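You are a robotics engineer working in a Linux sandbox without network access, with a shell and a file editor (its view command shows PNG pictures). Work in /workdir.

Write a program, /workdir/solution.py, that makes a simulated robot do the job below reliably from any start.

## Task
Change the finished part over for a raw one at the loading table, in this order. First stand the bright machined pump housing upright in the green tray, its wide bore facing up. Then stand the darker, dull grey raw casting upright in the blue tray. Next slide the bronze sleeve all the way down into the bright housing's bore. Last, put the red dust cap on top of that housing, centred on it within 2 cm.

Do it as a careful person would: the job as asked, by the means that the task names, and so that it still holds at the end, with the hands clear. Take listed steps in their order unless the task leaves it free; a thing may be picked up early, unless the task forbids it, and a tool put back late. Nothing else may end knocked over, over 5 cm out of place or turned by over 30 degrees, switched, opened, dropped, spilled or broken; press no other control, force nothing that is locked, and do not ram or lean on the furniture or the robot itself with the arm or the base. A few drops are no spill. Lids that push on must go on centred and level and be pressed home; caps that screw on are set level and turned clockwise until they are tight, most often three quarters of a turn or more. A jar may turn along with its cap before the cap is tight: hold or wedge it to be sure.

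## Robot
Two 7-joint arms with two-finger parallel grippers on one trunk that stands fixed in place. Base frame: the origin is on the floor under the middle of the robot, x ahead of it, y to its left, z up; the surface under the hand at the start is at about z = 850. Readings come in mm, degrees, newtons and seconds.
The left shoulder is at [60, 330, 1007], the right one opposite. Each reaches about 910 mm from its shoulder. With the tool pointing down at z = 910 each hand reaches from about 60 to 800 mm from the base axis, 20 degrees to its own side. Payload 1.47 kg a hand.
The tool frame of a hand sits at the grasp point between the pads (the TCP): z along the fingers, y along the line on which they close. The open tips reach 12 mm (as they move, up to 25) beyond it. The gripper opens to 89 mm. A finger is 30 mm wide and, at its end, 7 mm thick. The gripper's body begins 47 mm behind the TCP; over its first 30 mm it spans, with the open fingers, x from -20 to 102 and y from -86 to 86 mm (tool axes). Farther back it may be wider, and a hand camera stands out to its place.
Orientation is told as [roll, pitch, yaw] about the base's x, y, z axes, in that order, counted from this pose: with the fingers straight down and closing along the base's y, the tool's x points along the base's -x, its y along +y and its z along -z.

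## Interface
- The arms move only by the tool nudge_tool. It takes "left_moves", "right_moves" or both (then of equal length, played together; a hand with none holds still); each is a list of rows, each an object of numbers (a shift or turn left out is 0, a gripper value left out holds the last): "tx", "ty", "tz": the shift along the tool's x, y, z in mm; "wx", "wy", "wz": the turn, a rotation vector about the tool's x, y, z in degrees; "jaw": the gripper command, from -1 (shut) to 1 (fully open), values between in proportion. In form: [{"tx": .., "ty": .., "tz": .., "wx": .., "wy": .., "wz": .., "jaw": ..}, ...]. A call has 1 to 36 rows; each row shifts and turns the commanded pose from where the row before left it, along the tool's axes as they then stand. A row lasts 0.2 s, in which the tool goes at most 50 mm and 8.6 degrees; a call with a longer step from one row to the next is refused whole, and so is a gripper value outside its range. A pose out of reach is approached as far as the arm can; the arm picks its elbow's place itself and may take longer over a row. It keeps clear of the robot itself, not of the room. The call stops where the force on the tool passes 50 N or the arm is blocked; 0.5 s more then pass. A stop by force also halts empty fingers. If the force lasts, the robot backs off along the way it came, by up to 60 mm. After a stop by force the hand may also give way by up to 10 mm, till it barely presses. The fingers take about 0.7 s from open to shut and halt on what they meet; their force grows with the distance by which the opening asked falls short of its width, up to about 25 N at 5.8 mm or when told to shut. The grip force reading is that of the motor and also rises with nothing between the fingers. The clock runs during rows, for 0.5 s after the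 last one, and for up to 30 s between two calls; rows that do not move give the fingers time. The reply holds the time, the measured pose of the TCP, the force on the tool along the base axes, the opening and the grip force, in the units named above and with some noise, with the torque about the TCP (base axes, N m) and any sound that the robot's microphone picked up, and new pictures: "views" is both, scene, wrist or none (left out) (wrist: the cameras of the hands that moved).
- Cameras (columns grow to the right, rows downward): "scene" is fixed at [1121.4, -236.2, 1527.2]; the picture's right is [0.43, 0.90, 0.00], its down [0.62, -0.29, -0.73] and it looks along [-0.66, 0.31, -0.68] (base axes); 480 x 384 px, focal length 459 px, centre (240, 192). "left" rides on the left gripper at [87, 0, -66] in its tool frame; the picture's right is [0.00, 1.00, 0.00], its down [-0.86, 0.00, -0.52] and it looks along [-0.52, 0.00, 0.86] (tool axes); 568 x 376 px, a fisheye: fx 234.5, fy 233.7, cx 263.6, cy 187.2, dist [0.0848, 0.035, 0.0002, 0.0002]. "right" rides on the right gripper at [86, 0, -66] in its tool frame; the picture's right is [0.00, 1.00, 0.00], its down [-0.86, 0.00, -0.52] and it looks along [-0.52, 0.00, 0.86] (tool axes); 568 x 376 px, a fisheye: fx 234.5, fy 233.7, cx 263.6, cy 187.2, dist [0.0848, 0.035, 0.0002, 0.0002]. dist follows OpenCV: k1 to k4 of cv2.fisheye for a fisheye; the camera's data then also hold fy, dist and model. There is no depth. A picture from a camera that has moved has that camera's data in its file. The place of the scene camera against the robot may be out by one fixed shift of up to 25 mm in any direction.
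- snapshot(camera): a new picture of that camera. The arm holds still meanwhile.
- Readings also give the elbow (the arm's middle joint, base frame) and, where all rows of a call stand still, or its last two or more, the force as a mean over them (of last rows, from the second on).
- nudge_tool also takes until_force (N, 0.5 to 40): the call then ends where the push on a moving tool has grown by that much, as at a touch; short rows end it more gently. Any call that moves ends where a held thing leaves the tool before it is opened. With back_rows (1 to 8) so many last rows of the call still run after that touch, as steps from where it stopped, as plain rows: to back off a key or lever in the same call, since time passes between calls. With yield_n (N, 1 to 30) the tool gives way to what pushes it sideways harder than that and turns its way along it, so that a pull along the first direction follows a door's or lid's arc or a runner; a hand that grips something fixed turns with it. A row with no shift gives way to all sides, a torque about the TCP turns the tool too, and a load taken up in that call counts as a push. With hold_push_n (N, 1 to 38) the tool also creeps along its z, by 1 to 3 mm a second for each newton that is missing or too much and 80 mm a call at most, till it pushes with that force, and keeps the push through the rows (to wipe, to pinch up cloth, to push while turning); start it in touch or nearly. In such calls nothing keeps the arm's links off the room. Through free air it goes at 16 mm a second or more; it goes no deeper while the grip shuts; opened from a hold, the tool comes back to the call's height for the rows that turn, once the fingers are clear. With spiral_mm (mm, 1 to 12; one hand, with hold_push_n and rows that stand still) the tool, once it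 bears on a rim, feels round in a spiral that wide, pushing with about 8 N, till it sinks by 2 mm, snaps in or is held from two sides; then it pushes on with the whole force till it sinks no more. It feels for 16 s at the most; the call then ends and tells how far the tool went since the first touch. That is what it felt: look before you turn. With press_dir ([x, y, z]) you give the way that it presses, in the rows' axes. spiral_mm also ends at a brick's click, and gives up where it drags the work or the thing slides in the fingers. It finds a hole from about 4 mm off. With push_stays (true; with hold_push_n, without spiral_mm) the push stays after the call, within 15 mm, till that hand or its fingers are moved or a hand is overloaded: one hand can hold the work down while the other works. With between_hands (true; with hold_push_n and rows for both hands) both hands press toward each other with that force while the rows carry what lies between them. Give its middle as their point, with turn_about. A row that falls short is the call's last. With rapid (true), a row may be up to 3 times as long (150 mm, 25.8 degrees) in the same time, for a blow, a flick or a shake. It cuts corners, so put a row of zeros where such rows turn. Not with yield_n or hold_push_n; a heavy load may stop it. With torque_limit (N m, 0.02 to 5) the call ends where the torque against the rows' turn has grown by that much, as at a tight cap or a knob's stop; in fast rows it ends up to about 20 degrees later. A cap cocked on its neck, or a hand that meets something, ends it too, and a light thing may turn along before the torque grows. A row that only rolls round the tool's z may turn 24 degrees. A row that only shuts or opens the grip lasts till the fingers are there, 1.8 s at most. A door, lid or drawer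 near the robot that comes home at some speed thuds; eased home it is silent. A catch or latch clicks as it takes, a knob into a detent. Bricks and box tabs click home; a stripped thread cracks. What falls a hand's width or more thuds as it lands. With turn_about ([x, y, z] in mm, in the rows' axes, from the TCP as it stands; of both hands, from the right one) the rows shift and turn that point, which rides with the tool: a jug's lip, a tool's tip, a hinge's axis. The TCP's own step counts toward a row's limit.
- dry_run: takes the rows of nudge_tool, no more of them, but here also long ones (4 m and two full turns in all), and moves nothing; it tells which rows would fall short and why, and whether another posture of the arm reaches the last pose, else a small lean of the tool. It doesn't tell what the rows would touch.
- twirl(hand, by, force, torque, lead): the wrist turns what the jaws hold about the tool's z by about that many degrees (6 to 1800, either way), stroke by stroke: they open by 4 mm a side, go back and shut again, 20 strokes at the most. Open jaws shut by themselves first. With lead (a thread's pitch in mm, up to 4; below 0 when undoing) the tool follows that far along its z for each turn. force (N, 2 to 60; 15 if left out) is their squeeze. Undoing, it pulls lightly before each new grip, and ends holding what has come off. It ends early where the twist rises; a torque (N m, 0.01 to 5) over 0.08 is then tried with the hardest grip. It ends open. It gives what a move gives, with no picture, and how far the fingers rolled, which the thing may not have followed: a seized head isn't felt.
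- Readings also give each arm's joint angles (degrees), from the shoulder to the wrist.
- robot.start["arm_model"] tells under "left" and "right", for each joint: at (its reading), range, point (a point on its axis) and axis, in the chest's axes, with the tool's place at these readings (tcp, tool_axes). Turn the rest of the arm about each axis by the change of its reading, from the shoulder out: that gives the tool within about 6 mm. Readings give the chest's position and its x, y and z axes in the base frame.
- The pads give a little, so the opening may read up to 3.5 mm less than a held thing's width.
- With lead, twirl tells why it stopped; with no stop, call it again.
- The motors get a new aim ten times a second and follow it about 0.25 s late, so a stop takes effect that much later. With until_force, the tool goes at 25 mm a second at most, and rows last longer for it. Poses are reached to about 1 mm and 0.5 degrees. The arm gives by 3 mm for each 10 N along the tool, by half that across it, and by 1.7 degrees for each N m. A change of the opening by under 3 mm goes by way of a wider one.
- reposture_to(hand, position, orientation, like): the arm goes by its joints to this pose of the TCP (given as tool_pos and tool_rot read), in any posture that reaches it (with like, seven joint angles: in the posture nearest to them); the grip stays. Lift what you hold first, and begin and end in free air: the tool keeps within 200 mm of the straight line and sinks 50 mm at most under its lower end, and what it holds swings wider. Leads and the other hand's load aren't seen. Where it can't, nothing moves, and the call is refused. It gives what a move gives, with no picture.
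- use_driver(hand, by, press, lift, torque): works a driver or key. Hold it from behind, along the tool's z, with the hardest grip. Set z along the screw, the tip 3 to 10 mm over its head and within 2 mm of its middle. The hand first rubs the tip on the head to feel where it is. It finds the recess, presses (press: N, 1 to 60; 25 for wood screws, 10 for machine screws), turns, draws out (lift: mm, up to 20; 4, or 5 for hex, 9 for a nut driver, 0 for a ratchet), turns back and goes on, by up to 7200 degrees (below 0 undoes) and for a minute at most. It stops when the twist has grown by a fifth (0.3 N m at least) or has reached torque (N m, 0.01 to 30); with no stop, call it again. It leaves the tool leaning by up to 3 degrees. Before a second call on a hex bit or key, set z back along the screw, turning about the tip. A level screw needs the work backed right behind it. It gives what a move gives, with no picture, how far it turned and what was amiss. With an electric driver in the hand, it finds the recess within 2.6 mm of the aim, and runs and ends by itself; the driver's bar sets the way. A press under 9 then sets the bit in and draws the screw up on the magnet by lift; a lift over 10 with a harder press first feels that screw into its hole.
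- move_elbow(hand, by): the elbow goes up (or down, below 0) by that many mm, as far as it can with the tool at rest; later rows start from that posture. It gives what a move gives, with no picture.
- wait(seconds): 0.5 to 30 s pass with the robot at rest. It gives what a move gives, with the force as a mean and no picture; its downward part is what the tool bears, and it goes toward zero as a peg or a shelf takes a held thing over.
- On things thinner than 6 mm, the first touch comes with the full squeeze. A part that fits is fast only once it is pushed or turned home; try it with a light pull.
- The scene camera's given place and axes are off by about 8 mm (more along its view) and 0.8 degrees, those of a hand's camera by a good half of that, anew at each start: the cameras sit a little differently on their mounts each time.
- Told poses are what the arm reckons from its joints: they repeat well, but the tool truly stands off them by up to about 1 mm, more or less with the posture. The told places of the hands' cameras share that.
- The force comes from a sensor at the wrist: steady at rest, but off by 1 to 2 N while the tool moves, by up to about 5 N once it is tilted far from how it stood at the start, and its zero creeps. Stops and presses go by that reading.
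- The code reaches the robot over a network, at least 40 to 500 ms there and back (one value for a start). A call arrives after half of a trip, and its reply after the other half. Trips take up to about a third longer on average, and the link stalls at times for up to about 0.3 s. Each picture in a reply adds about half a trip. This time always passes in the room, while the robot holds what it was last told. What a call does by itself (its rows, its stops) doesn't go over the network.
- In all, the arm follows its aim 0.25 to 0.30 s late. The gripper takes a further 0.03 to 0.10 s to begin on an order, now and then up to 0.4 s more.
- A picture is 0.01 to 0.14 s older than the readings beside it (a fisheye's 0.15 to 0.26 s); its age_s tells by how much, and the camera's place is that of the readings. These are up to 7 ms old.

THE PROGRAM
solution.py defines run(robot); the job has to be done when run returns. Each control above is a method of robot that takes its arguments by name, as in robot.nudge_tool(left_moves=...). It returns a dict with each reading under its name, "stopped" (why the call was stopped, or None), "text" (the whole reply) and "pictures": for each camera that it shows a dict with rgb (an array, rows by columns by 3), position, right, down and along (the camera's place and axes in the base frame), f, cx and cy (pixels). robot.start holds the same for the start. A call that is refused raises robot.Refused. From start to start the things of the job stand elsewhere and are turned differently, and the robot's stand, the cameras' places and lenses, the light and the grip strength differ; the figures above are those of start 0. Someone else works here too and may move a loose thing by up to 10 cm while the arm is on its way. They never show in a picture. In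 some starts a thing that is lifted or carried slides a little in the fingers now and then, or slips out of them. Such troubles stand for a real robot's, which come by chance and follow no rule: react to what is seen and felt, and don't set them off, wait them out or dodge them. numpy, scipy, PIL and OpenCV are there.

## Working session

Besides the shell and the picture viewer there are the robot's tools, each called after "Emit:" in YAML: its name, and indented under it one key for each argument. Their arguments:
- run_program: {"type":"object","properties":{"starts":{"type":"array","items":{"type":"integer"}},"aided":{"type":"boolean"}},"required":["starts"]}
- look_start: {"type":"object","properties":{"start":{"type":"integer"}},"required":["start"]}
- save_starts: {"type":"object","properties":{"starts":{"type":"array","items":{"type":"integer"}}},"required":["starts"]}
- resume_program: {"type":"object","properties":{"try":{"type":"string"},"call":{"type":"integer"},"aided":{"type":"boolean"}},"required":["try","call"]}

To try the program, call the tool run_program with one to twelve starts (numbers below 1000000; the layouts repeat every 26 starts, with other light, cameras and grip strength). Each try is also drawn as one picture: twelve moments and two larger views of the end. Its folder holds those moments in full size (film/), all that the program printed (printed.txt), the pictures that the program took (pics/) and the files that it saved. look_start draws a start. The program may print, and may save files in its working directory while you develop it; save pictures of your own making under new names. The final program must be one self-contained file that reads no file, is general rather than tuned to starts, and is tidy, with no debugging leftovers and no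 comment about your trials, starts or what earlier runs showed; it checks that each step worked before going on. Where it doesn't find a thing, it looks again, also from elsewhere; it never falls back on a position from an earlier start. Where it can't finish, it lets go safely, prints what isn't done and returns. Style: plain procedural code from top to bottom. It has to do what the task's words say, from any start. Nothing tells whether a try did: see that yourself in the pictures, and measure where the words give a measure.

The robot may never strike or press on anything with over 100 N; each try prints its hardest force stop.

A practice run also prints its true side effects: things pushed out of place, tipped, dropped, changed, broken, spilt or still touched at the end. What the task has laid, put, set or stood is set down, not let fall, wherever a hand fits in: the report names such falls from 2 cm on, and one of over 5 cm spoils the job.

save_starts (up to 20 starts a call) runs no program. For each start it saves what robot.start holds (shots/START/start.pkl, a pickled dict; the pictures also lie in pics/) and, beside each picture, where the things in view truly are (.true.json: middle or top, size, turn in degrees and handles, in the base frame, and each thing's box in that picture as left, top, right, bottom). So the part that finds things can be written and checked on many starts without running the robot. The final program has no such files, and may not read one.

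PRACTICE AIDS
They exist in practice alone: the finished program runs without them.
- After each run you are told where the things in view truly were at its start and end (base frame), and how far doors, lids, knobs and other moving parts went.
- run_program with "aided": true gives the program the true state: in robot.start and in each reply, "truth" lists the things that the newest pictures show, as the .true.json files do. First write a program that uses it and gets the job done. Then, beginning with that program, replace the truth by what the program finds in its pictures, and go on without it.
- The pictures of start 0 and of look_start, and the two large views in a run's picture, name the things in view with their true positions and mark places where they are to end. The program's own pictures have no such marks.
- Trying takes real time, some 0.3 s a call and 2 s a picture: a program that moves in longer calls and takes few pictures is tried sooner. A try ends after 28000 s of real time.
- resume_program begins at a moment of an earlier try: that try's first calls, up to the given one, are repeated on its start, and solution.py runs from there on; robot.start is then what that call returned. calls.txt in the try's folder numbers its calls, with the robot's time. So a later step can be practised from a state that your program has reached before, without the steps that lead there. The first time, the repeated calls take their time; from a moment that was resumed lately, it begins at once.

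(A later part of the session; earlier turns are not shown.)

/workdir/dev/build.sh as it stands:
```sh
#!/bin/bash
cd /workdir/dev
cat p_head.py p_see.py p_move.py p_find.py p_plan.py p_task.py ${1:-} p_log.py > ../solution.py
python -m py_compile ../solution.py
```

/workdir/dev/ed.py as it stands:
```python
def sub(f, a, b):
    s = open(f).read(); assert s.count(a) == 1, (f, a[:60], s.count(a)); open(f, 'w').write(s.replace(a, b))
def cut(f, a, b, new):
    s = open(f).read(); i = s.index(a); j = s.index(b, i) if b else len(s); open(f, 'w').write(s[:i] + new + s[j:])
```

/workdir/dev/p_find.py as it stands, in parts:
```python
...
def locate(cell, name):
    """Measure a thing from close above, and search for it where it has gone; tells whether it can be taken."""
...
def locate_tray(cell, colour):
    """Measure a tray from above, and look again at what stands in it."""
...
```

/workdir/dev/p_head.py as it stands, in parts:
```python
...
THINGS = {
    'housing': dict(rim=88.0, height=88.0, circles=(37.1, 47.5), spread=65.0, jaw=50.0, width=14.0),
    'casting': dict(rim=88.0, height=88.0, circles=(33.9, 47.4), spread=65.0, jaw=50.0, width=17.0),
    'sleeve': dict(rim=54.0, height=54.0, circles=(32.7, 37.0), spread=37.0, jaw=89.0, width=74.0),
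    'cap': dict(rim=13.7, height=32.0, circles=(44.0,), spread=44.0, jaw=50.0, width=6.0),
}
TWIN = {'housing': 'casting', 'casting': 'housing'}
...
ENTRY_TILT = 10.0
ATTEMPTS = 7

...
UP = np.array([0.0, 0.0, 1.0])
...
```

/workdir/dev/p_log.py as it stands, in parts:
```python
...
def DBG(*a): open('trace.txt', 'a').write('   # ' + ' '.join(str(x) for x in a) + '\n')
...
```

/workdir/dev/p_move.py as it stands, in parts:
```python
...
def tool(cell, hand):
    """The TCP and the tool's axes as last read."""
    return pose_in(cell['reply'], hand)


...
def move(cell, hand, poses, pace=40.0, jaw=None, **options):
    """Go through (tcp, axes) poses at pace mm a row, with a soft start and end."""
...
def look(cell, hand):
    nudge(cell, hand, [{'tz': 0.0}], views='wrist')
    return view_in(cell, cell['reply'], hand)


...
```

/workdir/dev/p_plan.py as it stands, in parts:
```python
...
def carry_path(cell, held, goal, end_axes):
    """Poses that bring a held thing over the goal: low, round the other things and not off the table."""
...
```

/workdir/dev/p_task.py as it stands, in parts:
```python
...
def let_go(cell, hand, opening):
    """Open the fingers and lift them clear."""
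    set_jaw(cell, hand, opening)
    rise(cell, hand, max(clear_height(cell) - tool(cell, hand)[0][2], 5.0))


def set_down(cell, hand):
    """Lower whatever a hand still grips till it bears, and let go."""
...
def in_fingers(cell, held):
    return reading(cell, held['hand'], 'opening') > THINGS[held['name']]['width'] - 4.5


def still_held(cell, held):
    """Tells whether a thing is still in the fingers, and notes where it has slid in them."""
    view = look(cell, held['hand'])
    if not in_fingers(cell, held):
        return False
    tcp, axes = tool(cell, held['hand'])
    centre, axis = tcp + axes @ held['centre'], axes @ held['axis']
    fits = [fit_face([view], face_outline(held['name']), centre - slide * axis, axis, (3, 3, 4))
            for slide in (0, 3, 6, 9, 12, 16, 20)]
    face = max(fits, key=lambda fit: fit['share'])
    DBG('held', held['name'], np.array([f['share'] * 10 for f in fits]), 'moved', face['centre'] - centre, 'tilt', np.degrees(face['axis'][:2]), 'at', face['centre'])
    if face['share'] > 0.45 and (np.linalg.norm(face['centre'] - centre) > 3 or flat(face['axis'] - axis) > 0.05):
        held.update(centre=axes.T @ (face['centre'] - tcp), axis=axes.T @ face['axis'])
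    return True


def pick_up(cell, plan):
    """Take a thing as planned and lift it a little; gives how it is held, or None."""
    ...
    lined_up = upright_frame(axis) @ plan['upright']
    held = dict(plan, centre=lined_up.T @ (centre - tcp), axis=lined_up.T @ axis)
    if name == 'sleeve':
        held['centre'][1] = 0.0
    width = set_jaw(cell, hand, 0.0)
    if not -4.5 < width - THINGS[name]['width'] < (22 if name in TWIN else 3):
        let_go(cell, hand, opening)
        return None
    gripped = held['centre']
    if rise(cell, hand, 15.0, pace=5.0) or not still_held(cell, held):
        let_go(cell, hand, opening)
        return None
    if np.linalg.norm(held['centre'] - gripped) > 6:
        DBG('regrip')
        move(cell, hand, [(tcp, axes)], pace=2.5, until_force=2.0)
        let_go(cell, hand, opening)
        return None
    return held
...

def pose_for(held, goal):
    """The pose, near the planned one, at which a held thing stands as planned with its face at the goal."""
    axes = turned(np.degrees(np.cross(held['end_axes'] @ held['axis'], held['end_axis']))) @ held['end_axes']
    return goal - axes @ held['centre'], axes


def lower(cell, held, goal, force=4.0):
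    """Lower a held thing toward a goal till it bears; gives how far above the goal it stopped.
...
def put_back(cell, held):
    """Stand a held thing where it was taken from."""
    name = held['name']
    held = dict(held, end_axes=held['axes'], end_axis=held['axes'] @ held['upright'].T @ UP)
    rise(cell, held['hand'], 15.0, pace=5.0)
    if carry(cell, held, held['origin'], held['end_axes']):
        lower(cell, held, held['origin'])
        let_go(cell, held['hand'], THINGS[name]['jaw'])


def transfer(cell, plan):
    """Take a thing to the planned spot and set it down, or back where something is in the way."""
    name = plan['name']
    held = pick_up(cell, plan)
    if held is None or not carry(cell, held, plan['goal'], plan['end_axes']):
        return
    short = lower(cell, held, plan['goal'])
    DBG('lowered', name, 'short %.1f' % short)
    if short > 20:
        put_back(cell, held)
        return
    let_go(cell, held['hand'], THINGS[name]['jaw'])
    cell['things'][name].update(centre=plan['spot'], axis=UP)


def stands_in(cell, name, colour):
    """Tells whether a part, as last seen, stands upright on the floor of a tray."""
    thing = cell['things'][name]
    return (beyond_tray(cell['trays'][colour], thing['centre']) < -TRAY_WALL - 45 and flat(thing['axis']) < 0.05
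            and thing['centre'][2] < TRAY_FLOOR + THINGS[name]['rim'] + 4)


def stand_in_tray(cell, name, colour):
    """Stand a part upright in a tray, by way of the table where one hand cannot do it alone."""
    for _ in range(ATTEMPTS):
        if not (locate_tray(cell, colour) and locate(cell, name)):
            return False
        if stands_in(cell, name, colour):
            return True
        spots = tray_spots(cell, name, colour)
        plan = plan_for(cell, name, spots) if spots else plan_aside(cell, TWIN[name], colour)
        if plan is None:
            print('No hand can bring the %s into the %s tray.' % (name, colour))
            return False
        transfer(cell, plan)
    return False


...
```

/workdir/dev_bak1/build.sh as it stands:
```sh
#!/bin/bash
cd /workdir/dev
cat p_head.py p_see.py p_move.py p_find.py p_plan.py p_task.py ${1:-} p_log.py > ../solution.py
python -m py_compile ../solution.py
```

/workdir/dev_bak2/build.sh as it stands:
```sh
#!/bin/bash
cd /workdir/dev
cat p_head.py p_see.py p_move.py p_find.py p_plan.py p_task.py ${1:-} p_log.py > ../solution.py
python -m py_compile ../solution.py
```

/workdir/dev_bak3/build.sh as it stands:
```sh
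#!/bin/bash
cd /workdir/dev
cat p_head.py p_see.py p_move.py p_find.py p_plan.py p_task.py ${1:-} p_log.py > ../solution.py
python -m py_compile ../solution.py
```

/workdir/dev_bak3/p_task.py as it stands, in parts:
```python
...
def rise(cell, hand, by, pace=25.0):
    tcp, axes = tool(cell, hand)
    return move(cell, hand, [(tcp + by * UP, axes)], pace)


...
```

```bash
cd /workdir/runs; for s in 142 140; do echo == $s; grep -n 'TRUE\|carry\|held\|pick_up\|lower\|# plan\|set_down' 036_start$s/trace.txt | grep -v 'travel<\|look<pick_up' | sed -n 5,60p | sed -e 's/ el[0-9]* J\[[^]]*\]//' | cut -c1-260 | head -46; done
```

```text
== 142
8:      TRUE bronze sleeve ([366.0, 73.0, 877.0], -10.0, 0)
9:      TRUE dust cap ([394.0, 234.0, 866.0], -14.0, 0)
48:   # plan housing left cost 36 [517.9 -96.2 934. ] [42. -0.  0.] [677.4 115.1 942. ] [12. -0.  0.]
53:33 t91 pick_up l [518.8 -96.2 933.3] [41.8  0.1  0.3] F[-0.1, 0.0, 0.1] M[0.0, -0.02, 0.0] op50.0/0 
54:34 t93 set_jaw<pick_up l [519.2 -96.2 933.1] [41.9  0.1  0.2] F[1.5, -0.7, 0.5] M[-0.06, -0.06, 0.03] op13.6/19 
55:35 t95 rise<pick_up l [519.2 -95.7 949. ] [41.8  0.1  0.4] F[0.1, -0.1, -9.6] M[0.3, 0.24, -0.01] op14.0/19 
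56:36 t97 look<still_held<pick_up l [519.  -96.  948.3] [41.8  0.1  0.4] F[-0.2, -0.3, -9.4] M[0.33, 0.21, -0.01] op14.0/20 
57:      TRUE machined pump housing ([543.0, -127.0, 912.0], -91.0, 1)
58:   # held housing [8.2 7.9 1.2 1.4 1.6 1.3 0.8] moved [-0.9 -0.2 -0.5] tilt [ 0.7 -0.7] at [ 546.5 -127.6  956.2]
60:37 t100 carry l [592.3  27.8 993.4] [27.8  0.5 -0.5] F[0.8, 1.3, 0.3] M[-0.13, 0.09, -0.03] op0.0/15 stopped in row 12 (left hand): the held thing left the tool; the commanded pose is now the measured one
61:38 t102 set_jaw<let_go<set_down<carry l [592.1  27.8 992.6] [28.   0.5 -0.4] F[1.4, 2.2, 1.5] M[0.04, 0.0, 0.03] op34.9/0 
62:39 t104 rise<let_go<set_down<carry l [ 592.    26.8 1043.9] [27.9  0.3 -0.4] F[0.0, -0.1, 0.5] M[0.03, 0.0, 0.0] op34.9/0 
65:      TRUE machined pump housing ([574.0, -37.0, 911.0], -113.0, 25)
66:      TRUE blue parts tray ([591.0, -138.0, 854.0], -93.0, None)
87:   # plan housing right cost 46 [600.5 -85.2 926.7] [29.4  7.7 24. ] [568.   97.5 942. ] [16. -0.  0.]
91:59 t163 pick_up r [601.3 -84.5 925.6] [29.2  7.7 24.2] F[0.5, -0.6, 0.0] M[0.07, 0.06, 0.02] op50.0/0 
92:60 t165 set_jaw<pick_up r [600.7 -83.5 925.8] [29.3  7.7 24.3] F[-1.4, 1.1, 1.2] M[0.13, 0.06, 0.06] op13.2/20 
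93:61 t166 rise<pick_up r [601.4 -84.8 940.6] [29.3  7.5 23.6] F[-0.3, -0.1, -10.0] M[-0.4, -0.21, 0.02] op13.2/20 
94:62 t167 look<still_held<pick_up r [601.4 -85.  940.8] [29.2  7.6 24. ] F[0.4, -0.7, -9.9] M[-0.36, -0.19, 0.01] op13.2/20 
95:      TRUE machined pump housing ([575.0, -39.0, 925.0], -114.0, 24)
96:   # held housing [8.2 8.2 1.3 0.9 1.  0.8 0.8] moved [ 1.1 -1.2 -0.3] tilt [  4.9 -22.9] at [581.8 -57.2 966. ]
98:63 t171 carry r [579.1  56.7 984.5] [16.   0.2  0.1] F[0.2, 0.0, 0.0] M[0.0, 0.04, 0.01] op0.0/16 stopped in row 11 (right hand): the held thing left the tool; the commanded pose is now the measured one
99:64 t172 set_jaw<let_go<set_down<carry r [579.   56.8 984.6] [16.   0.2  0.1] F[0.3, -0.1, 0.0] M[0.0, 0.04, 0.01] op34.9/0 
100:65 t174 rise<let_go<set_down<carry r [ 578.7   56.7 1035.2] [16.   0.2  0.1] F[0.3, -0.2, -0.4] M[0.02, 0.03, 0.0] op34.9/0 
104:      TRUE machined pump housing ([557.0, 90.0, 898.0], -111.0, 0)
121:   # plan casting left cost 3 [585.9 269.6 934. ] [-39.  -0.   0.] [546.7 -82.7 942. ] [-39.  -0.   0.]
125:79 t209 pick_up l [585.6 269.6 933.3] [-39.2  -0.1   0.1] F[0.4, 0.1, 0.6] M[-0.01, 0.06, -0.01] op50.0/0 
126:80 t210 set_jaw<pick_up l [585.4 269.1 933.4] [-39.1  -0.    0.1] F[0.3, -1.0, 0.7] M[-0.14, 0.04, -0.02] op16.8/20 
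127:81 t212 rise<pick_up l [585.7 270.2 948.2] [-39.2  -0.    0.3] F[-0.2, -0.1, -10.1] M[0.31, -0.31, 0.0] op16.8/20 
128:82 t213 look<still_held<pick_up l [585.7 270.  948.6] [-39.2  -0.    0.3] F[-0.2, 0.3, -10.0] M[0.25, -0.31, -0.01] op16.8/20 
129:      TRUE raw casting ([558.0, 238.0, 912.0], -90.0, 1)
130:   # held casting [8.  8.  7.8 0.6 0.4 1.1 0.9] moved [ 0.4  0.9 -0.7] tilt [-0.7 -0.7] at [560.4 239.2 956.4]
132:83 t220 carry l [572.4 -52.  986.7] [-39.1  -0.   -0.2] F[0.1, 0.2, -9.7] M[0.26, -0.25, -0.01] op16.8/20 
133:84 t221 look<still_held<carry l [572.8 -51.7 987.4] [-39.1  -0.   -0.2] F[0.1, 0.0, -9.6] M[0.31, -0.26, -0.02] op16.8/19 
134:      TRUE raw casting ([546.0, -83.0, 951.0], -90.0, 1)
135:   # held casting [7.5 7.5 7.2 0.4 0.7 1.1 1.1] moved [ 0.3  0.8 -0.8] tilt [-0.5 -0.5] at [547.6 -82.6 995.5]
136:85 t223 lower l [572.5 -50.5 987.3] [-38.6  -0.2  -0.1] F[0.0, 0.1, -10.0] M[0.3, -0.27, -0.01] op16.8/20 
137:86 t228 lower l [572.6 -51.2 934.2] [-39.2   0.1  -0.4] F[-0.3, 0.1, -8.7] M[0.23, -0.19, -0.04] op16.8/20 stopped in row 24 (left hand): the force on the tool changed by as much as was asked; the commanded pose now lies on the row's line, as far along as 
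138:   # lowered casting short 0.9
144:      TRUE raw casting ([546.0, -83.0, 898.0], -91.0, 0)
157:   # plan sleeve left cost 2 [366.4  72.9 893.3] [ 0. -0.  0.] [559.9  90.4 996. ] [-15.  -0.   0.]
161:99 t260 pick_up<bring_to_housing<fit_sleev l [365.7  72.8 893.6] [ 0.1 -0.2  0.1] F[0.3, 0.1, 0.1] M[-0.01, 0.04, -0.01] op88.8/0 
162:100 t261 set_jaw<pick_up<bring_to_housing<f l [366.   72.9 893.8] [-0.2 -0.1  0.1] F[0.3, 0.9, 0.2] M[-0.04, 0.03, 0.0] op74.1/20 
163:101 t263 rise<pick_up<bring_to_housing<fit_ l [365.9  72.9 908.6] [-0.2 -0.2  0.1] F[0.1, -0.2, -4.8] M[0.03, 0.02, -0.01] op74.1/20 
164:102 t263 look<still_held<pick_up<bring_to_h l [365.9  72.8 908.5] [-0.2 -0.2  0.1] F[0.5, -0.2, -4.9] M[0.03, 0.08, -0.02] op74.1/20 
165:      TRUE bronze sleeve ([366.0, 73.0, 892.0], -10.0, 0)
== 140
8:      TRUE bronze sleeve ([320.0, -63.0, 877.0], 105.0, 0)
9:      TRUE dust cap ([330.0, 162.0, 866.0], 169.0, 0)
52:   # plan housing left cost 7 [523.9 -31.7 934. ] [-39.  -0.   0.] [627.9 177.3 942. ] [-24.  -0.   0.]
57:37 t115 pick_up l [524.2 -30.9 933.7] [-39.   -0.1   0. ] F[-0.1, -0.4, 0.1] M[0.06, -0.02, 0.01] op50.0/0 
58:38 t116 set_jaw<pick_up l [523.6 -31.4 933.8] [-39.2  -0.   -0.2] F[-2.2, -1.8, 0.3] M[0.08, 0.05, -0.03] op13.3/24 
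59:39 t118 rise<pick_up l [524.  -31.  948.9] [-39.   -0.1   0.2] F[-0.6, -0.4, -9.7] M[0.38, -0.35, 0.0] op13.7/24 
60:40 t120 look<still_held<pick_up l [523.9 -31.2 949. ] [-39.   -0.    0.3] F[-0.2, -0.5, -9.7] M[0.37, -0.3, 0.0] op13.7/24 
61:      TRUE machined pump housing ([496.0, -64.0, 912.0], -90.0, 1)
62:   # held housing [8.2 8.2 2.6 1.2 1.7 1.9 1.5] moved [ 1.1  1.4 -0.6] tilt [-0.7 -0.5] at [497.4 -62.9 956.5]
64:41 t124 carry l [646.3 215.4 985.1] [-24.2   0.   -0.2] F[-0.1, 0.4, -1.0] M[-0.06, 0.01, 0.02] op0.0/17 
65:42 t126 look<still_held<carry l [646.  216.7 985.5] [-24.1   0.1  -0.2] F[-0.2, -0.3, -0.1] M[0.05, -0.03, -0.01] op0.0/18 stopped in row 1 (left hand): the held thing left the tool; the commanded pose is now the measured one
66:      TRUE machined pump housing ([654.0, 192.0, 898.0], -102.0, 0)
67:43 t127 set_jaw<let_go<set_down<carry l [646.1 216.7 985.5] [-24.1   0.1  -0.2] F[-0.1, -0.2, -0.1] M[0.03, -0.03, 0.0] op34.9/0 
68:44 t129 rise<let_go<set_down<carry l [ 646.4  216.6 1035.6] [-24.1   0.1  -0.2] F[-0.1, -0.3, 0.0] M[0.05, -0.01, 0.0] op34.9/0 
87:   # plan casting left cost 0 [535.9 332.6 934. ] [-39.  -0.   0.] [553.6 -68.3 942. ] [-39.  -0.   0.]
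91:57 t162 pick_up l [535.5 332.5 934. ] [-39.  -0.   0.] F[-0.1, -0.3, 0.0] M[0.04, -0.01, 0.0] op49.7/0 
92:58 t164 set_jaw<pick_up l [535.2 332.  934.3] [-39.   -0.   -0.1] F[-0.5, -1.7, 0.1] M[0.03, 0.06, 0.02] op16.9/24 
93:59 t166 rise<pick_up l [535.5 332.6 948.6] [-39.   -0.    0.2] F[0.1, -0.1, -10.3] M[0.34, -0.27, 0.0] op16.9/24 
94:60 t167 look<still_held<pick_up l [535.5 332.5 948.5] [-39.1  -0.    0.2] F[0.0, -0.1, -10.4] M[0.33, -0.28, 0.0] op16.9/24 
95:      TRUE raw casting ([508.0, 301.0, 912.0], -90.0, 1)
96:   # held casting [7.8 7.8 7.4 0.9 0.3 1.1 1.2] moved [ 0.3  0.8 -0.8] tilt [-0.7 -0.2] at [510.2 301.9 955.6]
98:61 t173 carry l [579.6 -36.4 986.4] [-39.   -0.1  -0.2] F[-0.1, -0.2, -10.2] M[0.34, -0.29, 0.0] op16.9/24 
99:62 t174 look<still_held<carry l [579.5 -36.4 986.7] [-39.   -0.   -0.2] F[0.2, -0.2, -10.2] M[0.34, -0.24, 0.0] op16.9/24 
100:      TRUE raw casting ([552.0, -68.0, 950.0], -90.0, 1)
101:   # held casting [7.9 7.9 2.7 1.  0.8 1.2 1.3] moved [ 0.2  1.  -0.6] tilt [-0.4 -0.1] at [554.1 -66.8 994.2]
102:63 t176 lower l [579.5 -36.4 986.7] [-39.   -0.   -0.2] F[0.3, 0.0, -10.1] M[0.31, -0.21, 0.0] op16.9/24 
103:64 t182 lower l [579.1 -36.6 935.5] [-39.   -0.4   0. ] F[-0.1, -0.5, -8.8] M[0.24, -0.27, 0.01] op16.9/24 stopped in row 24 (left hand): the force on the tool changed by as much as was asked; the commanded pose now lies on the row's line, as far along as 
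104:   # lowered casting short 1.5
110:      TRUE raw casting ([552.0, -68.0, 898.0], -91.0, 0)
122:   # plan sleeve left cost 1 [320.5 -63.  893.3] [-20.  -0.   0.] [656.8 193.3 996. ] [-20.  -0.   0.]
127:77 t216 pick_up<bring_to_housing<fit_sleev l [319.9 -63.3 893.1] [-20.   -0.2   0.2] F[-0.1, -0.4, 0.0] M[0.06, -0.02, 0.0] op88.6/0 
128:78 t217 set_jaw<pick_up<bring_to_housing<f l [320.1 -63.  893.3] [-20.   -0.2   0.3] F[0.1, 1.3, 0.8] M[0.09, -0.06, 0.03] op74.2/24 
129:79 t220 rise<pick_up<bring_to_housing<fit_ l [319.8 -63.  908.6] [-20.   -0.2   0.2] F[0.0, -0.5, -5.3] M[0.08, 0.0, 0.0] op74.2/24 
130:80 t220 look<still_held<pick_up<bring_to_h l [319.8 -63.  908.3] [-20.   -0.2   0.3] F[0.0, -0.3, -5.3] M[0.05, 0.0, 0.0] op74.2/24 
131:      TRUE bronze sleeve ([320.0, -63.0, 892.0], 105.0, 0)
132:   # held sleeve [7.4 5.1 3.3 1.9 0.6 0.2 0.2] moved [-0.9  0.6 -1.8] tilt [ 0.4 -0.5] at [318.5 -62.3 917.4]
134:81 t227 carry<bring_to_housing<fit_sleeve l [ 590.8  217.5 1005.5] [-20.   -0.1  -0.3] F[0.0, -0.6, -4.9] M[0.08, -0.02, 0.0] op74.2/24 
135:82 t228 look<still_held<carry<bring_to_hou l [ 590.4  217.1 1005.3] [-20.   -0.1  -0.3] F[-0.1, -0.1, -5.2] M[0.03, -0.02, 0.0] op74.2/24 
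136:      TRUE bronze sleeve ([590.0, 217.0, 989.0], 105.0, 1)
137:   # held sleeve [7.  7.2 3.3 1.9 0.2 0.2 0.2] moved [-0.4  0.6 -1.5] tilt [0.1 0.3] at [ 589.6  217.9 1014.7]
139:83 t231 lower<measure_on_face<start_in_bor l [ 661.4  192.1 1005.2] [-20.    0.3  -0.1] F[0.0, -0.2, -4.8] M[0.04, -0.02, 0.0] op74.2/24 
140:84 t234 lower<measure_on_face<start_in_bor l [661.2 191.6 985.9] [-20.    0.2  -0.1] F[-0.1, -0.3, -5.0] M[0.05, -0.01, 0.0] op74.2/23 stopped in row 11 (left hand): the force on the tool changed by as much as was asked; the commanded pose now lies on the 
142:      TRUE bronze sleeve ([661.0, 191.0, 969.0], 105.0, 0)
161:      TRUE bronze sleeve ([656.0, 193.0, 917.0], 105.0, 0)
171:   # plan cap left cost 0 [330.4 161.7 891.4] [-14.  -0.   0.] [656.6 193.3 955.7] [-14.  -0.   0.]
174:      TRUE dust cap ([334.0, 67.0, 866.0], 168.0, 0)
```

```bash
cd /workdir/dev; cat > sl.py <<'E'
import re,glob,os,sys
import numpy as np
for f in sorted(glob.glob('../runs/*/trace.txt')):
    src=open(f[:-9]+'solution.py').read() if os.path.exists(f[:-9]+'solution.py') else ''
    if 'INJECT' in src or 'drop_on_the_way' in src: continue
    L=open(f).read().split('\n'); out=[]; t0=None; what=''; n=0
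    for l in L:
        m=re.match(r'(\d+) t(\d+) (\S+) [lr] \[(.*?)\].* op([\d.]+)/(\d+)',l)
        if m:
            t=int(m[2])
            if m[3].startswith('set_jaw<pick') and int(m[6])>10: t0=t; p0=np.array(m[4].split(),float); w=float(m[5]); n+=1
            if 'left the tool' in l and t0: out.append('OUT#%d w%.0f +%ds %s d%.0f'%(n,w,t-t0,m[3][:10],np.linalg.norm(np.array(m[4].split(),float)-p0)))
        m=re.match(r'   # held (\w+) .*moved \[(.*?)\] tilt \[(.*?)\]',l)
        if m:
            v=np.array(m[2].split(),float)
            if np.linalg.norm(v)>4: out.append('slid#%d %s %.0f +%ds'%(n,m[1],np.linalg.norm(v),t-t0))
    if out: print(f[8:-10],'; '.join(out)[:260])
E
python sl.py; ls ../runs/*/trace.txt | wc -l
```

```text
008_start0 slid#3 sleeve 5 +3s
018_start2 slid#5 cap 9 +3s
018_start4 OUT#1 w13 +5s carry d67; slid#3 casting 6 +8s; slid#8 cap 14 +7s; slid#9 cap 5 +8s
018_start7 slid#1 housing 4 +9s; OUT#4 w6 +8s carry<brin d328
018_start9 slid#1 housing 8 +9s; slid#2 casting 17 +3s; slid#4 cap 6 +8s
020_start10 slid#3 sleeve 9 +75s; slid#4 sleeve 4 +10s
020_start14 slid#1 housing 6 +9s; OUT#2 w17 +6s carry d122; slid#3 casting 6 +11s; slid#5 cap 7 +8s; slid#6 cap 7 +8s
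020_start15 slid#2 casting 6 +11s; slid#3 sleeve 4 +11s; slid#4 cap 6 +8s
020_start19 OUT#1 w14 +5s carry d97; OUT#3 w17 +6s carry d85; slid#8 cap 6 +8s; slid#10 cap 5 +15s
020_start3 slid#4 cap 7 +7s
021_start19 slid#1 housing 5 +9s
021_start21 OUT#1 w14 +6s carry d130; slid#3 casting 6 +10s
021_start22 slid#1 housing 9 +8s; slid#3 sleeve 10 +9s
021_start23 slid#1 housing 18 +3s; slid#4 sleeve 6 +9s
021_start24 slid#4 cap 10 +9s
023_start14 OUT#3 w17 +6s carry d75; slid#4 casting 6 +10s
023_start15 slid#2 housing 6 +9s
023_start2 slid#4 casting 11 +2s; slid#5 casting 9 +3s; slid#9 cap 7 +3s; slid#10 cap 5 +8s
023_start7 slid#4 casting 6 +20s; slid#5 casting 5 +9s
024_start22 slid#1 housing 5 +18s; OUT#2 w13 +6s carry<carr d99
024_start3 slid#2 casting 5 +11s; OUT#2 w17 +22s carry<carr d209
025_start22 slid#2 casting 18 +3s; slid#3 casting 10 +7s; slid#4 housing 7 +9s; slid#6 sleeve 8 +9s
026_start100 slid#3 sleeve 6 +9s
026_start103 slid#4 sleeve 5 +3s
026_start105 slid#2 casting 5 +11s; slid#3 sleeve 4 +32s
026_start110 slid#2 casting 6 +12s
027_start115 slid#3 sleeve 6 +10s; slid#4 cap 9 +7s
027_start118 OUT#1 w13 +6s carry d121; slid#3 casting 9 +10s
027_start119 OUT#4 w6 +6s carry<brin d126
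027_start120 slid#1 housing 11 +8s; slid#5 sleeve 8 +8s
036_start139 slid#2 casting 4 +11s; slid#4 cap 15 +8s
036_start140 OUT#1 w13 +10s look<still d281; slid#4 cap 5 +9s
036_start142 OUT#1 w14 +7s carry d156; OUT#2 w13 +6s carry d154; slid#5 cap 7 +3s
117
```

```bash
cd /workdir/dev; cat > x_read.py <<'E'

def run(robot):
    cell = dict(robot=robot, reply=robot.start, mount={}, things={}, trays={})
    def show(tag):
        r = cell['reply']; print(tag, r['clock'], tool(cell, 'left')[0], 'F', r['left_contact_force'], 'M', r['left_moment'], 'op', r['left_opening'], r['left_finger_force'], r.get('stopped'))
    show('start')
    look(cell, 'left'); show('look')
    print([(t['name'], t.get('centre') or t.get('top'), t.get('tilt')) for t in cell['reply']['truth'] if 'casting' in t['name'] or 'blue' in t['name']])
    for f in (4.0, 3.0, 2.0, 1.5):
        tcp, axes = tool(cell, 'left')
        move(cell, 'left', [(tcp + [0, -20, 0], axes)], pace=5.0, until_force=f); show('push %s' % f)
E
./build.sh x_read.py
```

```text
(no output)
```

Emit:
resume_program:
  try: "035_start142"
  call: 61
  aided: true

```text
start 142: the program ran to its end; ended at 158 s after 5 calls; force stops 0; side effects: hex key was pushed out of place; raw tray was pushed out of place; picture: runs/037_start142/film.png
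truly, at the start (base frame, mm): machined pump housing middle [544.0, -128.0, 898.0], turned -90.0 degrees; green parts tray top [630.0, 168.0, 854.0], turned -90.0 degrees; raw casting middle [557.0, 237.0, 898.0], turned -90.0 degrees; blue parts tray top [587.0, -167.0, 854.0], turned -90.0 degrees; bronze sleeve middle [366.0, 73.0, 877.0], turned -10.0 degrees; dust cap middle [394.0, 234.0, 866.0], turned -14.0 degrees; sponge middle [430.0, 400.0, 866.0]; parts tray middle [630.0, 168.0, 867.0], turned -90.0 degrees; parts tray middle [587.0, -167.0, 867.0], turned -90.0 degrees; left table drawer middle [482.0, 190.0, 726.0], slid to 0.0 (shut 0.0, open 320.0)
truly, at the end (base frame, mm): machined pump housing middle [676.0, 117.0, 898.0], turned -136.0 degrees; green parts tray top [630.0, 168.0, 854.0], turned -90.0 degrees; raw casting middle [545.0, -115.0, 894.0], turned -107.0 degrees; blue parts tray top [627.0, -307.0, 854.0], turned -76.0 degrees; bronze sleeve middle [366.0, 73.0, 877.0], turned -10.0 degrees; No 1 housing's bore top [678.0, 115.0, 888.0], turned -142.0 degrees; dust cap middle [394.0, 234.0, 866.0], turned -14.0 degrees; parts tray middle [627.0, -307.0, 867.0], turned -76.0 degrees; parts tray middle [630.0, 168.0, 867.0], turned -90.0 degrees; hex key middle [672.0, -500.0, 852.0], turned -77.0 degrees; right table drawer middle [482.0, -460.0, 726.0], slid to 0.0 (shut 0.0, open 320.0); left table drawer middle [482.0, 190.0, 726.0], slid to 0.0 (shut 0.0, open 320.0); pin gauge middle [665.0, -569.0, 893.0], turned -90.0 degrees; pin gauge middle [665.0, -601.0, 893.0], turned -90.0 degrees
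truly, parts that move: left table drawer slides from 0 (shut) to 320 (open) mm: 0 at the start, 0 to 0 on the way, 0 at the end; right table drawer slides from 0 (shut) to 320 (open) mm: 0 at the start, 0 to 0 on the way, 0 at the end
start 151.4 [555.9 -77.9 984.1] F [-1.1, 2.2, 0.4] M [0.18, -0.02, -0.11] op 18.3 20.1 None
look 152.2 [555.8 -77.9 984.1] F [-0.6, 2.1, 0.5] M [0.16, -0.05, -0.07] op 18.3 19.5 None
[('raw casting', [537.0, -98.0, 912.0], 21), ('blue parts tray', [623.0, -286.0, 854.0], None)]
push 4.0 154.0 [556.9 -92.8 990.1] F [-0.4, -0.2, 1.5] M [0.03, -0.05, -0.02] op 0.0 15.7 stopped in row 5 (left hand): the force on the tool changed by as much as was asked; the commanded pose now lies on the row's line, as far along as the tool got
push 3.0 155.6 [ 555.2 -112.7  986.2] F [-0.1, 0.0, 0.3] M [-0.02, -0.02, -0.01] op 0.0 15.6 None
push 2.0 157.2 [ 554.2 -131.6  986.4] F [0.2, -0.2, -0.2] M [0.03, 0.03, -0.01] op 0.0 16.6 None
push 1.5 158.4 [ 543.7 -141.6  986.4] F [0.1, 0.0, -0.1] M [0.0, 0.02, -0.02] op 0.0 17.0 None
```

```bash
cd /workdir/dev; cp final_v2.py ../solution.py; cat > sh.py <<'E'
import re,glob,collections
import numpy as np
S=collections.defaultdict(list)
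for f in sorted(glob.glob('../runs/0[23]*/trace.txt')):
    if int(f[8:11])<25: continue
    for m in re.finditer(r'# held (\w+) \[(.*?)\] moved \[(.*?)\] tilt',open(f).read()):
        S[m[1]].append((np.array(m[2].split(),float).max(),f[8:-10]))
for k,v in S.items():
    v.sort(); print(k,len(v),np.percentile([x[0] for x in v],[0,2,10,50]).round(1),[(float(a),b) for a,b in v[:5]])
E
python sh.py
```

```text
casting 114 [6.7 6.9 7.3 7.8] [(6.7, '027_start113'), (6.8, '025_start22'), (6.9, '025_start22'), (7.0, '029_start16'), (7.1, '025_start1')]
housing 96 [7.7 7.8 8.2 8.4] [(7.7, '027_start118'), (7.7, '031_start16'), (7.8, '031_start22'), (7.9, '026_start106'), (7.9, '027_start117')]
sleeve 124 [5.4 5.4 6.5 7.5] [(5.4, '026_start111'), (5.4, '027_start112'), (5.4, '036_start142'), (5.5, '027_start112'), (6.1, '025_start1')]
cap 99 [7.4 7.7 8.3 9. ] [(7.4, '027_start117'), (7.7, '029_start17'), (7.7, '036_start140'), (7.8, '028_start3'), (8.0, '027_start118')]
```

```bash
cd /workdir/dev; cat > e2.py <<'E'
from ed import *
sub('p_task.py', '''def still_held(cell, held):
    """Tells whether a thing is still in the fingers, and notes where it has slid in them."""
''', '''def slide_of(held):
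    return np.linalg.norm(held['centre'] - held['gripped'])


def still_held(cell, held):
    """Tells whether a thing is still in the fingers, and notes where it has slid in them.

    A heavy part that has slid down to the fingertips counts as lost.
    """
''')
sub('p_task.py', '''        held.update(centre=axes.T @ (face['centre'] - tcp), axis=axes.T @ face['axis'])
    return True
''', '''        held.update(centre=axes.T @ (face['centre'] - tcp), axis=axes.T @ face['axis'])
    return held['name'] not in TWIN or (face['share'] > 0.45 and slide_of(held) < 18)
''')
cut('p_task.py', "    gripped = held['centre']\n", "def pose_for", '''    held['gripped'] = held['centre']
    if rise(cell, hand, 15.0, pace=5.0) or not still_held(cell, held) or slide_of(held) > 6:
        DBG('regrip')
        set_down(cell, hand)
        return None
    return held


def carry(cell, held, goal, end_axes):
    """Bring a held thing over the goal; tells whether it got there in the fingers.

    The hand stops where the load on it changes, looks how the thing hangs and goes on from there.
    """
    hand = held['hand']
    trouble = 'met something'
    for _ in range(6):
        stopped = move(cell, hand, carry_path(cell, held, goal, end_axes), pace=22.0, until_force=3.5)
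        if not still_held(cell, held):
            trouble = 'slipped'
            break
        if not stopped:
            return True
    print('The %s %s on the way.' % (held['name'], trouble))
    tcp, axes = tool(cell, hand)
    cell['things'][held['name']].update(centre=tcp + axes @ held['centre'], axis=UP)
    set_down(cell, hand)
    return False


''')
cut('p_task.py', "def transfer", "def stands_in", '''def transfer(cell, plan):
    """Take a thing to the planned spot, or back where something is in the way; tells whether it is set down there."""
    name = plan['name']
    held = pick_up(cell, plan)
    if held is None or not carry(cell, held, plan['goal'], plan['end_axes']):
        return False
    short = lower(cell, held, plan['goal'])
    DBG('lowered', name, 'short %.1f' % short)
    if short > 20:
        put_back(cell, held)
        return False
    gently = in_fingers(cell, held)
    let_go(cell, held['hand'], THINGS[name]['jaw'])
    cell['things'][name].update(centre=plan['spot'], axis=UP)
    return gently


''')
sub('p_task.py', '''    """Stand a part upright in a tray, by way of the table where one hand cannot do it alone."""
    for _ in range(ATTEMPTS):
        if not (locate_tray(cell, colour) and locate(cell, name)):
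            return False
        if stands_in(cell, name, colour):
''', '''    """Stand a part upright in a tray, by way of the table where one hand cannot do it alone.

    A part that has slipped into the tray is taken again and set down as it should be.
    """
    settled = True
    for _ in range(ATTEMPTS):
        if not (locate_tray(cell, colour) and locate(cell, name)):
            return False
        if settled and stands_in(cell, name, colour):
''')
sub('p_task.py', '''            return False
        transfer(cell, plan)
    return False
''', '''            return False
        settled = transfer(cell, plan)
    return False
''')
sub('p_task.py', '''    held = dict(held, end_axes=held['axes'], end_axis=held['axes'] @ held['upright'].T @ UP)
''', '''    held = dict(held, end_axes=held['axes'], end_axis=held['axes'] @ held['upright'].T @ UP)
''')
sub('p_head.py', 'ATTEMPTS = 7', 'ATTEMPTS = 9')
E
python e2.py; ./build.sh; sed -n '/^def pick_up/,/^def pose_for/p' p_task.py | tail -42
```

```text
        move(cell, hand, [(tcp + back, axes)], pace=10.0)
        let_go(cell, hand, opening)
        return None
    tcp, axes = tool(cell, hand)
    lined_up = upright_frame(axis) @ plan['upright']
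    held = dict(plan, centre=lined_up.T @ (centre - tcp), axis=lined_up.T @ axis)
    if name == 'sleeve':
        held['centre'][1] = 0.0
    width = set_jaw(cell, hand, 0.0)
    if not -4.5 < width - THINGS[name]['width'] < (22 if name in TWIN else 3):
        let_go(cell, hand, opening)
        return None
    held['gripped'] = held['centre']
    if rise(cell, hand, 15.0, pace=5.0) or not still_held(cell, held) or slide_of(held) > 6:
        DBG('regrip')
        set_down(cell, hand)
        return None
    return held


def carry(cell, held, goal, end_axes):
    """Bring a held thing over the goal; tells whether it got there in the fingers.

    The hand stops where the load on it changes, looks how the thing hangs and goes on from there.
    """
    hand = held['hand']
    trouble = 'met something'
    for _ in range(6):
        stopped = move(cell, hand, carry_path(cell, held, goal, end_axes), pace=22.0, until_force=3.5)
        if not still_held(cell, held):
            trouble = 'slipped'
            break
        if not stopped:
            return True
    print('The %s %s on the way.' % (held['name'], trouble))
    tcp, axes = tool(cell, hand)
    cell['things'][held['name']].update(centre=tcp + axes @ held['centre'], axis=UP)
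    set_down(cell, hand)
    return False


def pose_for(held, goal):
```

Emit:
run_program:
  starts: [142,140,139,126,132]
  aided: true

```text
start 142: the program ran to its end; ended at 327 s after 126 calls; force stops 0; side effects: none; picture: runs/038_start142/film.png
truly, at the start (base frame, mm): machined pump housing middle [544.0, -128.0, 898.0], turned -90.0 degrees; green parts tray top [630.0, 168.0, 854.0], turned -90.0 degrees; raw casting middle [557.0, 237.0, 898.0], turned -90.0 degrees; blue parts tray top [587.0, -167.0, 854.0], turned -90.0 degrees; bronze sleeve middle [366.0, 73.0, 877.0], turned -10.0 degrees; dust cap middle [394.0, 234.0, 866.0], turned -14.0 degrees; sponge middle [430.0, 400.0, 866.0]; parts tray middle [630.0, 168.0, 867.0], turned -90.0 degrees; parts tray middle [587.0, -167.0, 867.0], turned -90.0 degrees; left table drawer middle [482.0, 190.0, 726.0], slid to 0.0 (shut 0.0, open 320.0)
truly, at the end (base frame, mm): machined pump housing middle [674.0, 117.0, 898.0], turned -121.0 degrees; green parts tray top [630.0, 168.0, 854.0], turned -90.0 degrees; raw casting middle [537.0, -116.0, 898.0], turned -75.0 degrees; blue parts tray top [587.0, -167.0, 854.0], turned -90.0 degrees; bronze sleeve middle [677.0, 117.0, 917.0], turned -10.0 degrees; No 1 housing's bore top [677.0, 117.0, 888.0], turned -127.0 degrees; dust cap middle [677.0, 116.0, 960.0], turned -12.0 degrees; chip brush middle [450.0, 550.0, 859.0], turned -90.0 degrees; sponge middle [430.0, 400.0, 866.0]; pin gauge middle [665.0, -568.0, 893.0], turned -90.0 degrees; pin gauge middle [665.0, -600.0, 893.0], turned -90.0 degrees; right table drawer middle [482.0, -460.0, 726.0], slid to 0.0 (shut 0.0, open 320.0)
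truly, parts that move: left table drawer slides from 0 (shut) to 320 (open) mm: 0 at the start, 0 to 0 on the way, 0 at the end; right table drawer slides from 0 (shut) to 320 (open) mm: 0 at the start, 0 to 0 on the way, 0 at the end
Done.

start 140: the program ran to its end; ended at 369 s after 125 calls; force stops 0; side effects: none; picture: runs/038_start140/film.png
truly, at the start (base frame, mm): machined pump housing middle [494.0, -65.0, 898.0], turned -90.0 degrees; green parts tray top [580.0, 231.0, 854.0], turned -90.0 degrees; raw casting middle [507.0, 300.0, 898.0], turned -90.0 degrees; bronze sleeve middle [320.0, -63.0, 877.0], turned 105.0 degrees; dust cap middle [330.0, 162.0, 866.0], turned 169.0 degrees; parts tray middle [537.0, -104.0, 867.0], turned -90.0 degrees; sponge middle [380.0, 400.0, 866.0]; parts tray middle [580.0, 231.0, 867.0], turned -90.0 degrees; hex key middle [600.0, -379.0, 852.0], turned -78.0 degrees; left table drawer middle [432.0, 190.0, 726.0], slid to 0.0 (shut 0.0, open 320.0)
truly, at the end (base frame, mm): machined pump housing middle [626.0, 179.0, 898.0], turned -91.0 degrees; green parts tray top [580.0, 231.0, 854.0], turned -90.0 degrees; raw casting middle [553.0, -69.0, 898.0], turned -90.0 degrees; blue parts tray top [537.0, -104.0, 854.0], turned -90.0 degrees; bronze sleeve middle [629.0, 180.0, 917.0], turned 105.0 degrees; No 1 housing's bore top [629.0, 180.0, 888.0], turned -97.0 degrees; dust cap middle [630.0, 179.0, 960.0], turned 166.0 degrees; chip brush middle [400.0, 550.0, 859.0], turned -90.0 degrees; sponge middle [380.0, 400.0, 866.0]; pin gauge middle [615.0, -569.0, 893.0], turned -90.0 degrees; pin gauge middle [615.0, -537.0, 893.0], turned -90.0 degrees; tool holder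 middle [330.0, -905.0, 937.0], turned -90.0 degrees; pin gauge middle [615.0, -601.0, 893.0], turned -90.0 degrees; pin gauge middle [615.0, -505.0, 893.0], turned -90.0 degrees; pin gauge middle [615.0, -633.0, 893.0], turned -90.0 degrees; pin gauge block middle [615.0, -569.0, 865.0], turned -90.0 degrees
truly, parts that move: left table drawer slides from 0 (shut) to 320 (open) mm: 0 at the start, 0 to 0 on the way, 0 at the end
Done.

start 139: the program ran to its end; ended at 546 s after 210 calls; force stops 0; side effects: none; picture: runs/038_start139/film.png
truly, at the start (base frame, mm): machined pump housing middle [544.0, -158.0, 898.0], turned -90.0 degrees; green parts tray top [630.0, 138.0, 854.0], turned -90.0 degrees; raw casting middle [557.0, 207.0, 898.0], turned -90.0 degrees; blue parts tray top [587.0, -197.0, 854.0], turned -90.0 degrees; bronze sleeve middle [376.0, -176.0, 877.0], turned 43.0 degrees; No 1 housing's bore top [547.0, -157.0, 888.0], turned -96.0 degrees; dust cap middle [397.0, 117.0, 866.0], turned -53.0 degrees; parts tray middle [630.0, 138.0, 867.0], turned -90.0 degrees; parts tray middle [587.0, -197.0, 867.0], turned -90.0 degrees; sponge middle [430.0, 400.0, 866.0]; left table drawer middle [482.0, 190.0, 726.0], slid to 0.0 (shut 0.0, open 320.0)
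truly, at the end (base frame, mm): machined pump housing middle [674.0, 89.0, 898.0], turned -122.0 degrees; green parts tray top [628.0, 138.0, 854.0], turned -90.0 degrees; raw casting middle [538.0, -145.0, 898.0], turned -54.0 degrees; blue parts tray top [587.0, -197.0, 854.0], turned -90.0 degrees; bronze sleeve middle [677.0, 88.0, 917.0], turned 30.0 degrees; No 1 housing's bore top [677.0, 88.0, 888.0], turned -128.0 degrees; dust cap middle [677.0, 88.0, 960.0], turned -40.0 degrees; chip brush middle [450.0, 550.0, 859.0], turned -90.0 degrees; sponge middle [430.0, 400.0, 866.0]; pin gauge middle [665.0, -598.0, 893.0], turned -90.0 degrees; hex key middle [650.0, -472.0, 852.0], turned -78.0 degrees
truly, parts that move: left table drawer slides from 0 (shut) to 320 (open) mm: 0 at the start, 0 to 0 on the way, 0 at the end; right table drawer slides from 0 (shut) to 320 (open) mm: 0 at the start, 0 to 0 on the way, 0 at the end
The casting slipped on the way.
Done.

start 126: the program ran to its end; ended at 353 s after 130 calls; force stops 0; side effects: none; picture: runs/038_start126/film.png
truly, at the start (base frame, mm): machined pump housing middle [594.0, -38.0, 898.0], turned -90.0 degrees; green parts tray top [680.0, 258.0, 854.0], turned -90.0 degrees; raw casting middle [607.0, 327.0, 898.0], turned -90.0 degrees; blue parts tray top [637.0, -77.0, 854.0], turned -90.0 degrees; bronze sleeve middle [433.0, 37.0, 877.0], turned -13.0 degrees; dust cap middle [430.0, 258.0, 866.0], turned 112.0 degrees; sponge middle [480.0, 400.0, 866.0]; parts tray middle [680.0, 258.0, 867.0], turned -90.0 degrees; parts tray middle [637.0, -77.0, 867.0], turned -90.0 degrees; chip brush middle [500.0, 550.0, 859.0], turned -90.0 degrees
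truly, at the end (base frame, mm): machined pump housing middle [680.0, 204.0, 898.0], turned -75.0 degrees; raw casting middle [588.0, -25.0, 898.0], turned -91.0 degrees; blue parts tray top [637.0, -77.0, 854.0], turned -90.0 degrees; bronze sleeve middle [682.0, 206.0, 917.0], turned -13.0 degrees; No 1 housing's bore top [682.0, 206.0, 888.0], turned -81.0 degrees; dust cap middle [682.0, 205.0, 960.0], turned 110.0 degrees; chip brush middle [500.0, 550.0, 859.0], turned -90.0 degrees; sponge middle [480.0, 400.0, 866.0]
truly, parts that move: left table drawer slides from 0 (shut) to 320 (open) mm: 0 at the start, 0 to 0 on the way, 0 at the end
Done.

start 132: the program ran to its end; ended at 362 s after 133 calls; force stops 0; side effects: none; picture: runs/038_start132/film.png
truly, at the start (base frame, mm): machined pump housing middle [494.0, -236.0, 898.0], turned -90.0 degrees; green parts tray top [580.0, 60.0, 854.0], turned -90.0 degrees; raw casting middle [507.0, 129.0, 898.0], turned -90.0 degrees; blue parts tray top [537.0, -275.0, 854.0], turned -90.0 degrees; bronze sleeve middle [324.0, -320.0, 877.0], turned 18.0 degrees; No 1 housing's bore top [497.0, -235.0, 888.0], turned -96.0 degrees; dust cap middle [340.0, -38.0, 866.0], turned 18.0 degrees; parts tray middle [580.0, 60.0, 867.0], turned -90.0 degrees; parts tray middle [537.0, -275.0, 867.0], turned -90.0 degrees; left table drawer middle [432.0, 190.0, 726.0], slid to 0.0 (shut 0.0, open 320.0); sponge middle [380.0, 400.0, 866.0]; right table drawer middle [432.0, -460.0, 726.0], slid to 0.0 (shut 0.0, open 320.0); hex key middle [600.0, -550.0, 852.0], turned -78.0 degrees
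truly, at the end (base frame, mm): machined pump housing middle [609.0, 6.0, 898.0], turned -120.0 degrees; green parts tray top [580.0, 60.0, 854.0], turned -90.0 degrees; raw casting middle [502.0, -239.0, 898.0], turned -121.0 degrees; blue parts tray top [537.0, -275.0, 854.0], turned -90.0 degrees; bronze sleeve middle [612.0, 6.0, 917.0], turned 17.0 degrees; No 1 housing's bore top [612.0, 6.0, 888.0], turned -126.0 degrees; dust cap middle [612.0, 6.0, 960.0], turned 31.0 degrees; chip brush middle [400.0, 550.0, 859.0], turned -90.0 degrees; sponge middle [380.0, 400.0, 866.0]; tool holder middle [330.0, -905.0, 937.0], turned -90.0 degrees; hex key middle [600.0, -550.0, 852.0], turned -78.0 degrees; right table drawer middle [432.0, -460.0, 726.0], slid to 0.0 (shut 0.0, open 320.0); tool holder rack middle [435.0, -905.0, 881.0], turned 0.0 degrees; pin gauge block middle [615.0, -740.0, 865.0], turned -90.0 degrees
truly, parts that move: left table drawer slides from 0 (shut) to 320 (open) mm: 0 at the start, 0 to 0 on the way, 0 at the end; right table drawer slides from 0 (shut) to 320 (open) mm: 0 at the start, 0 to 0 on the way, 0 at the end
Done.
```

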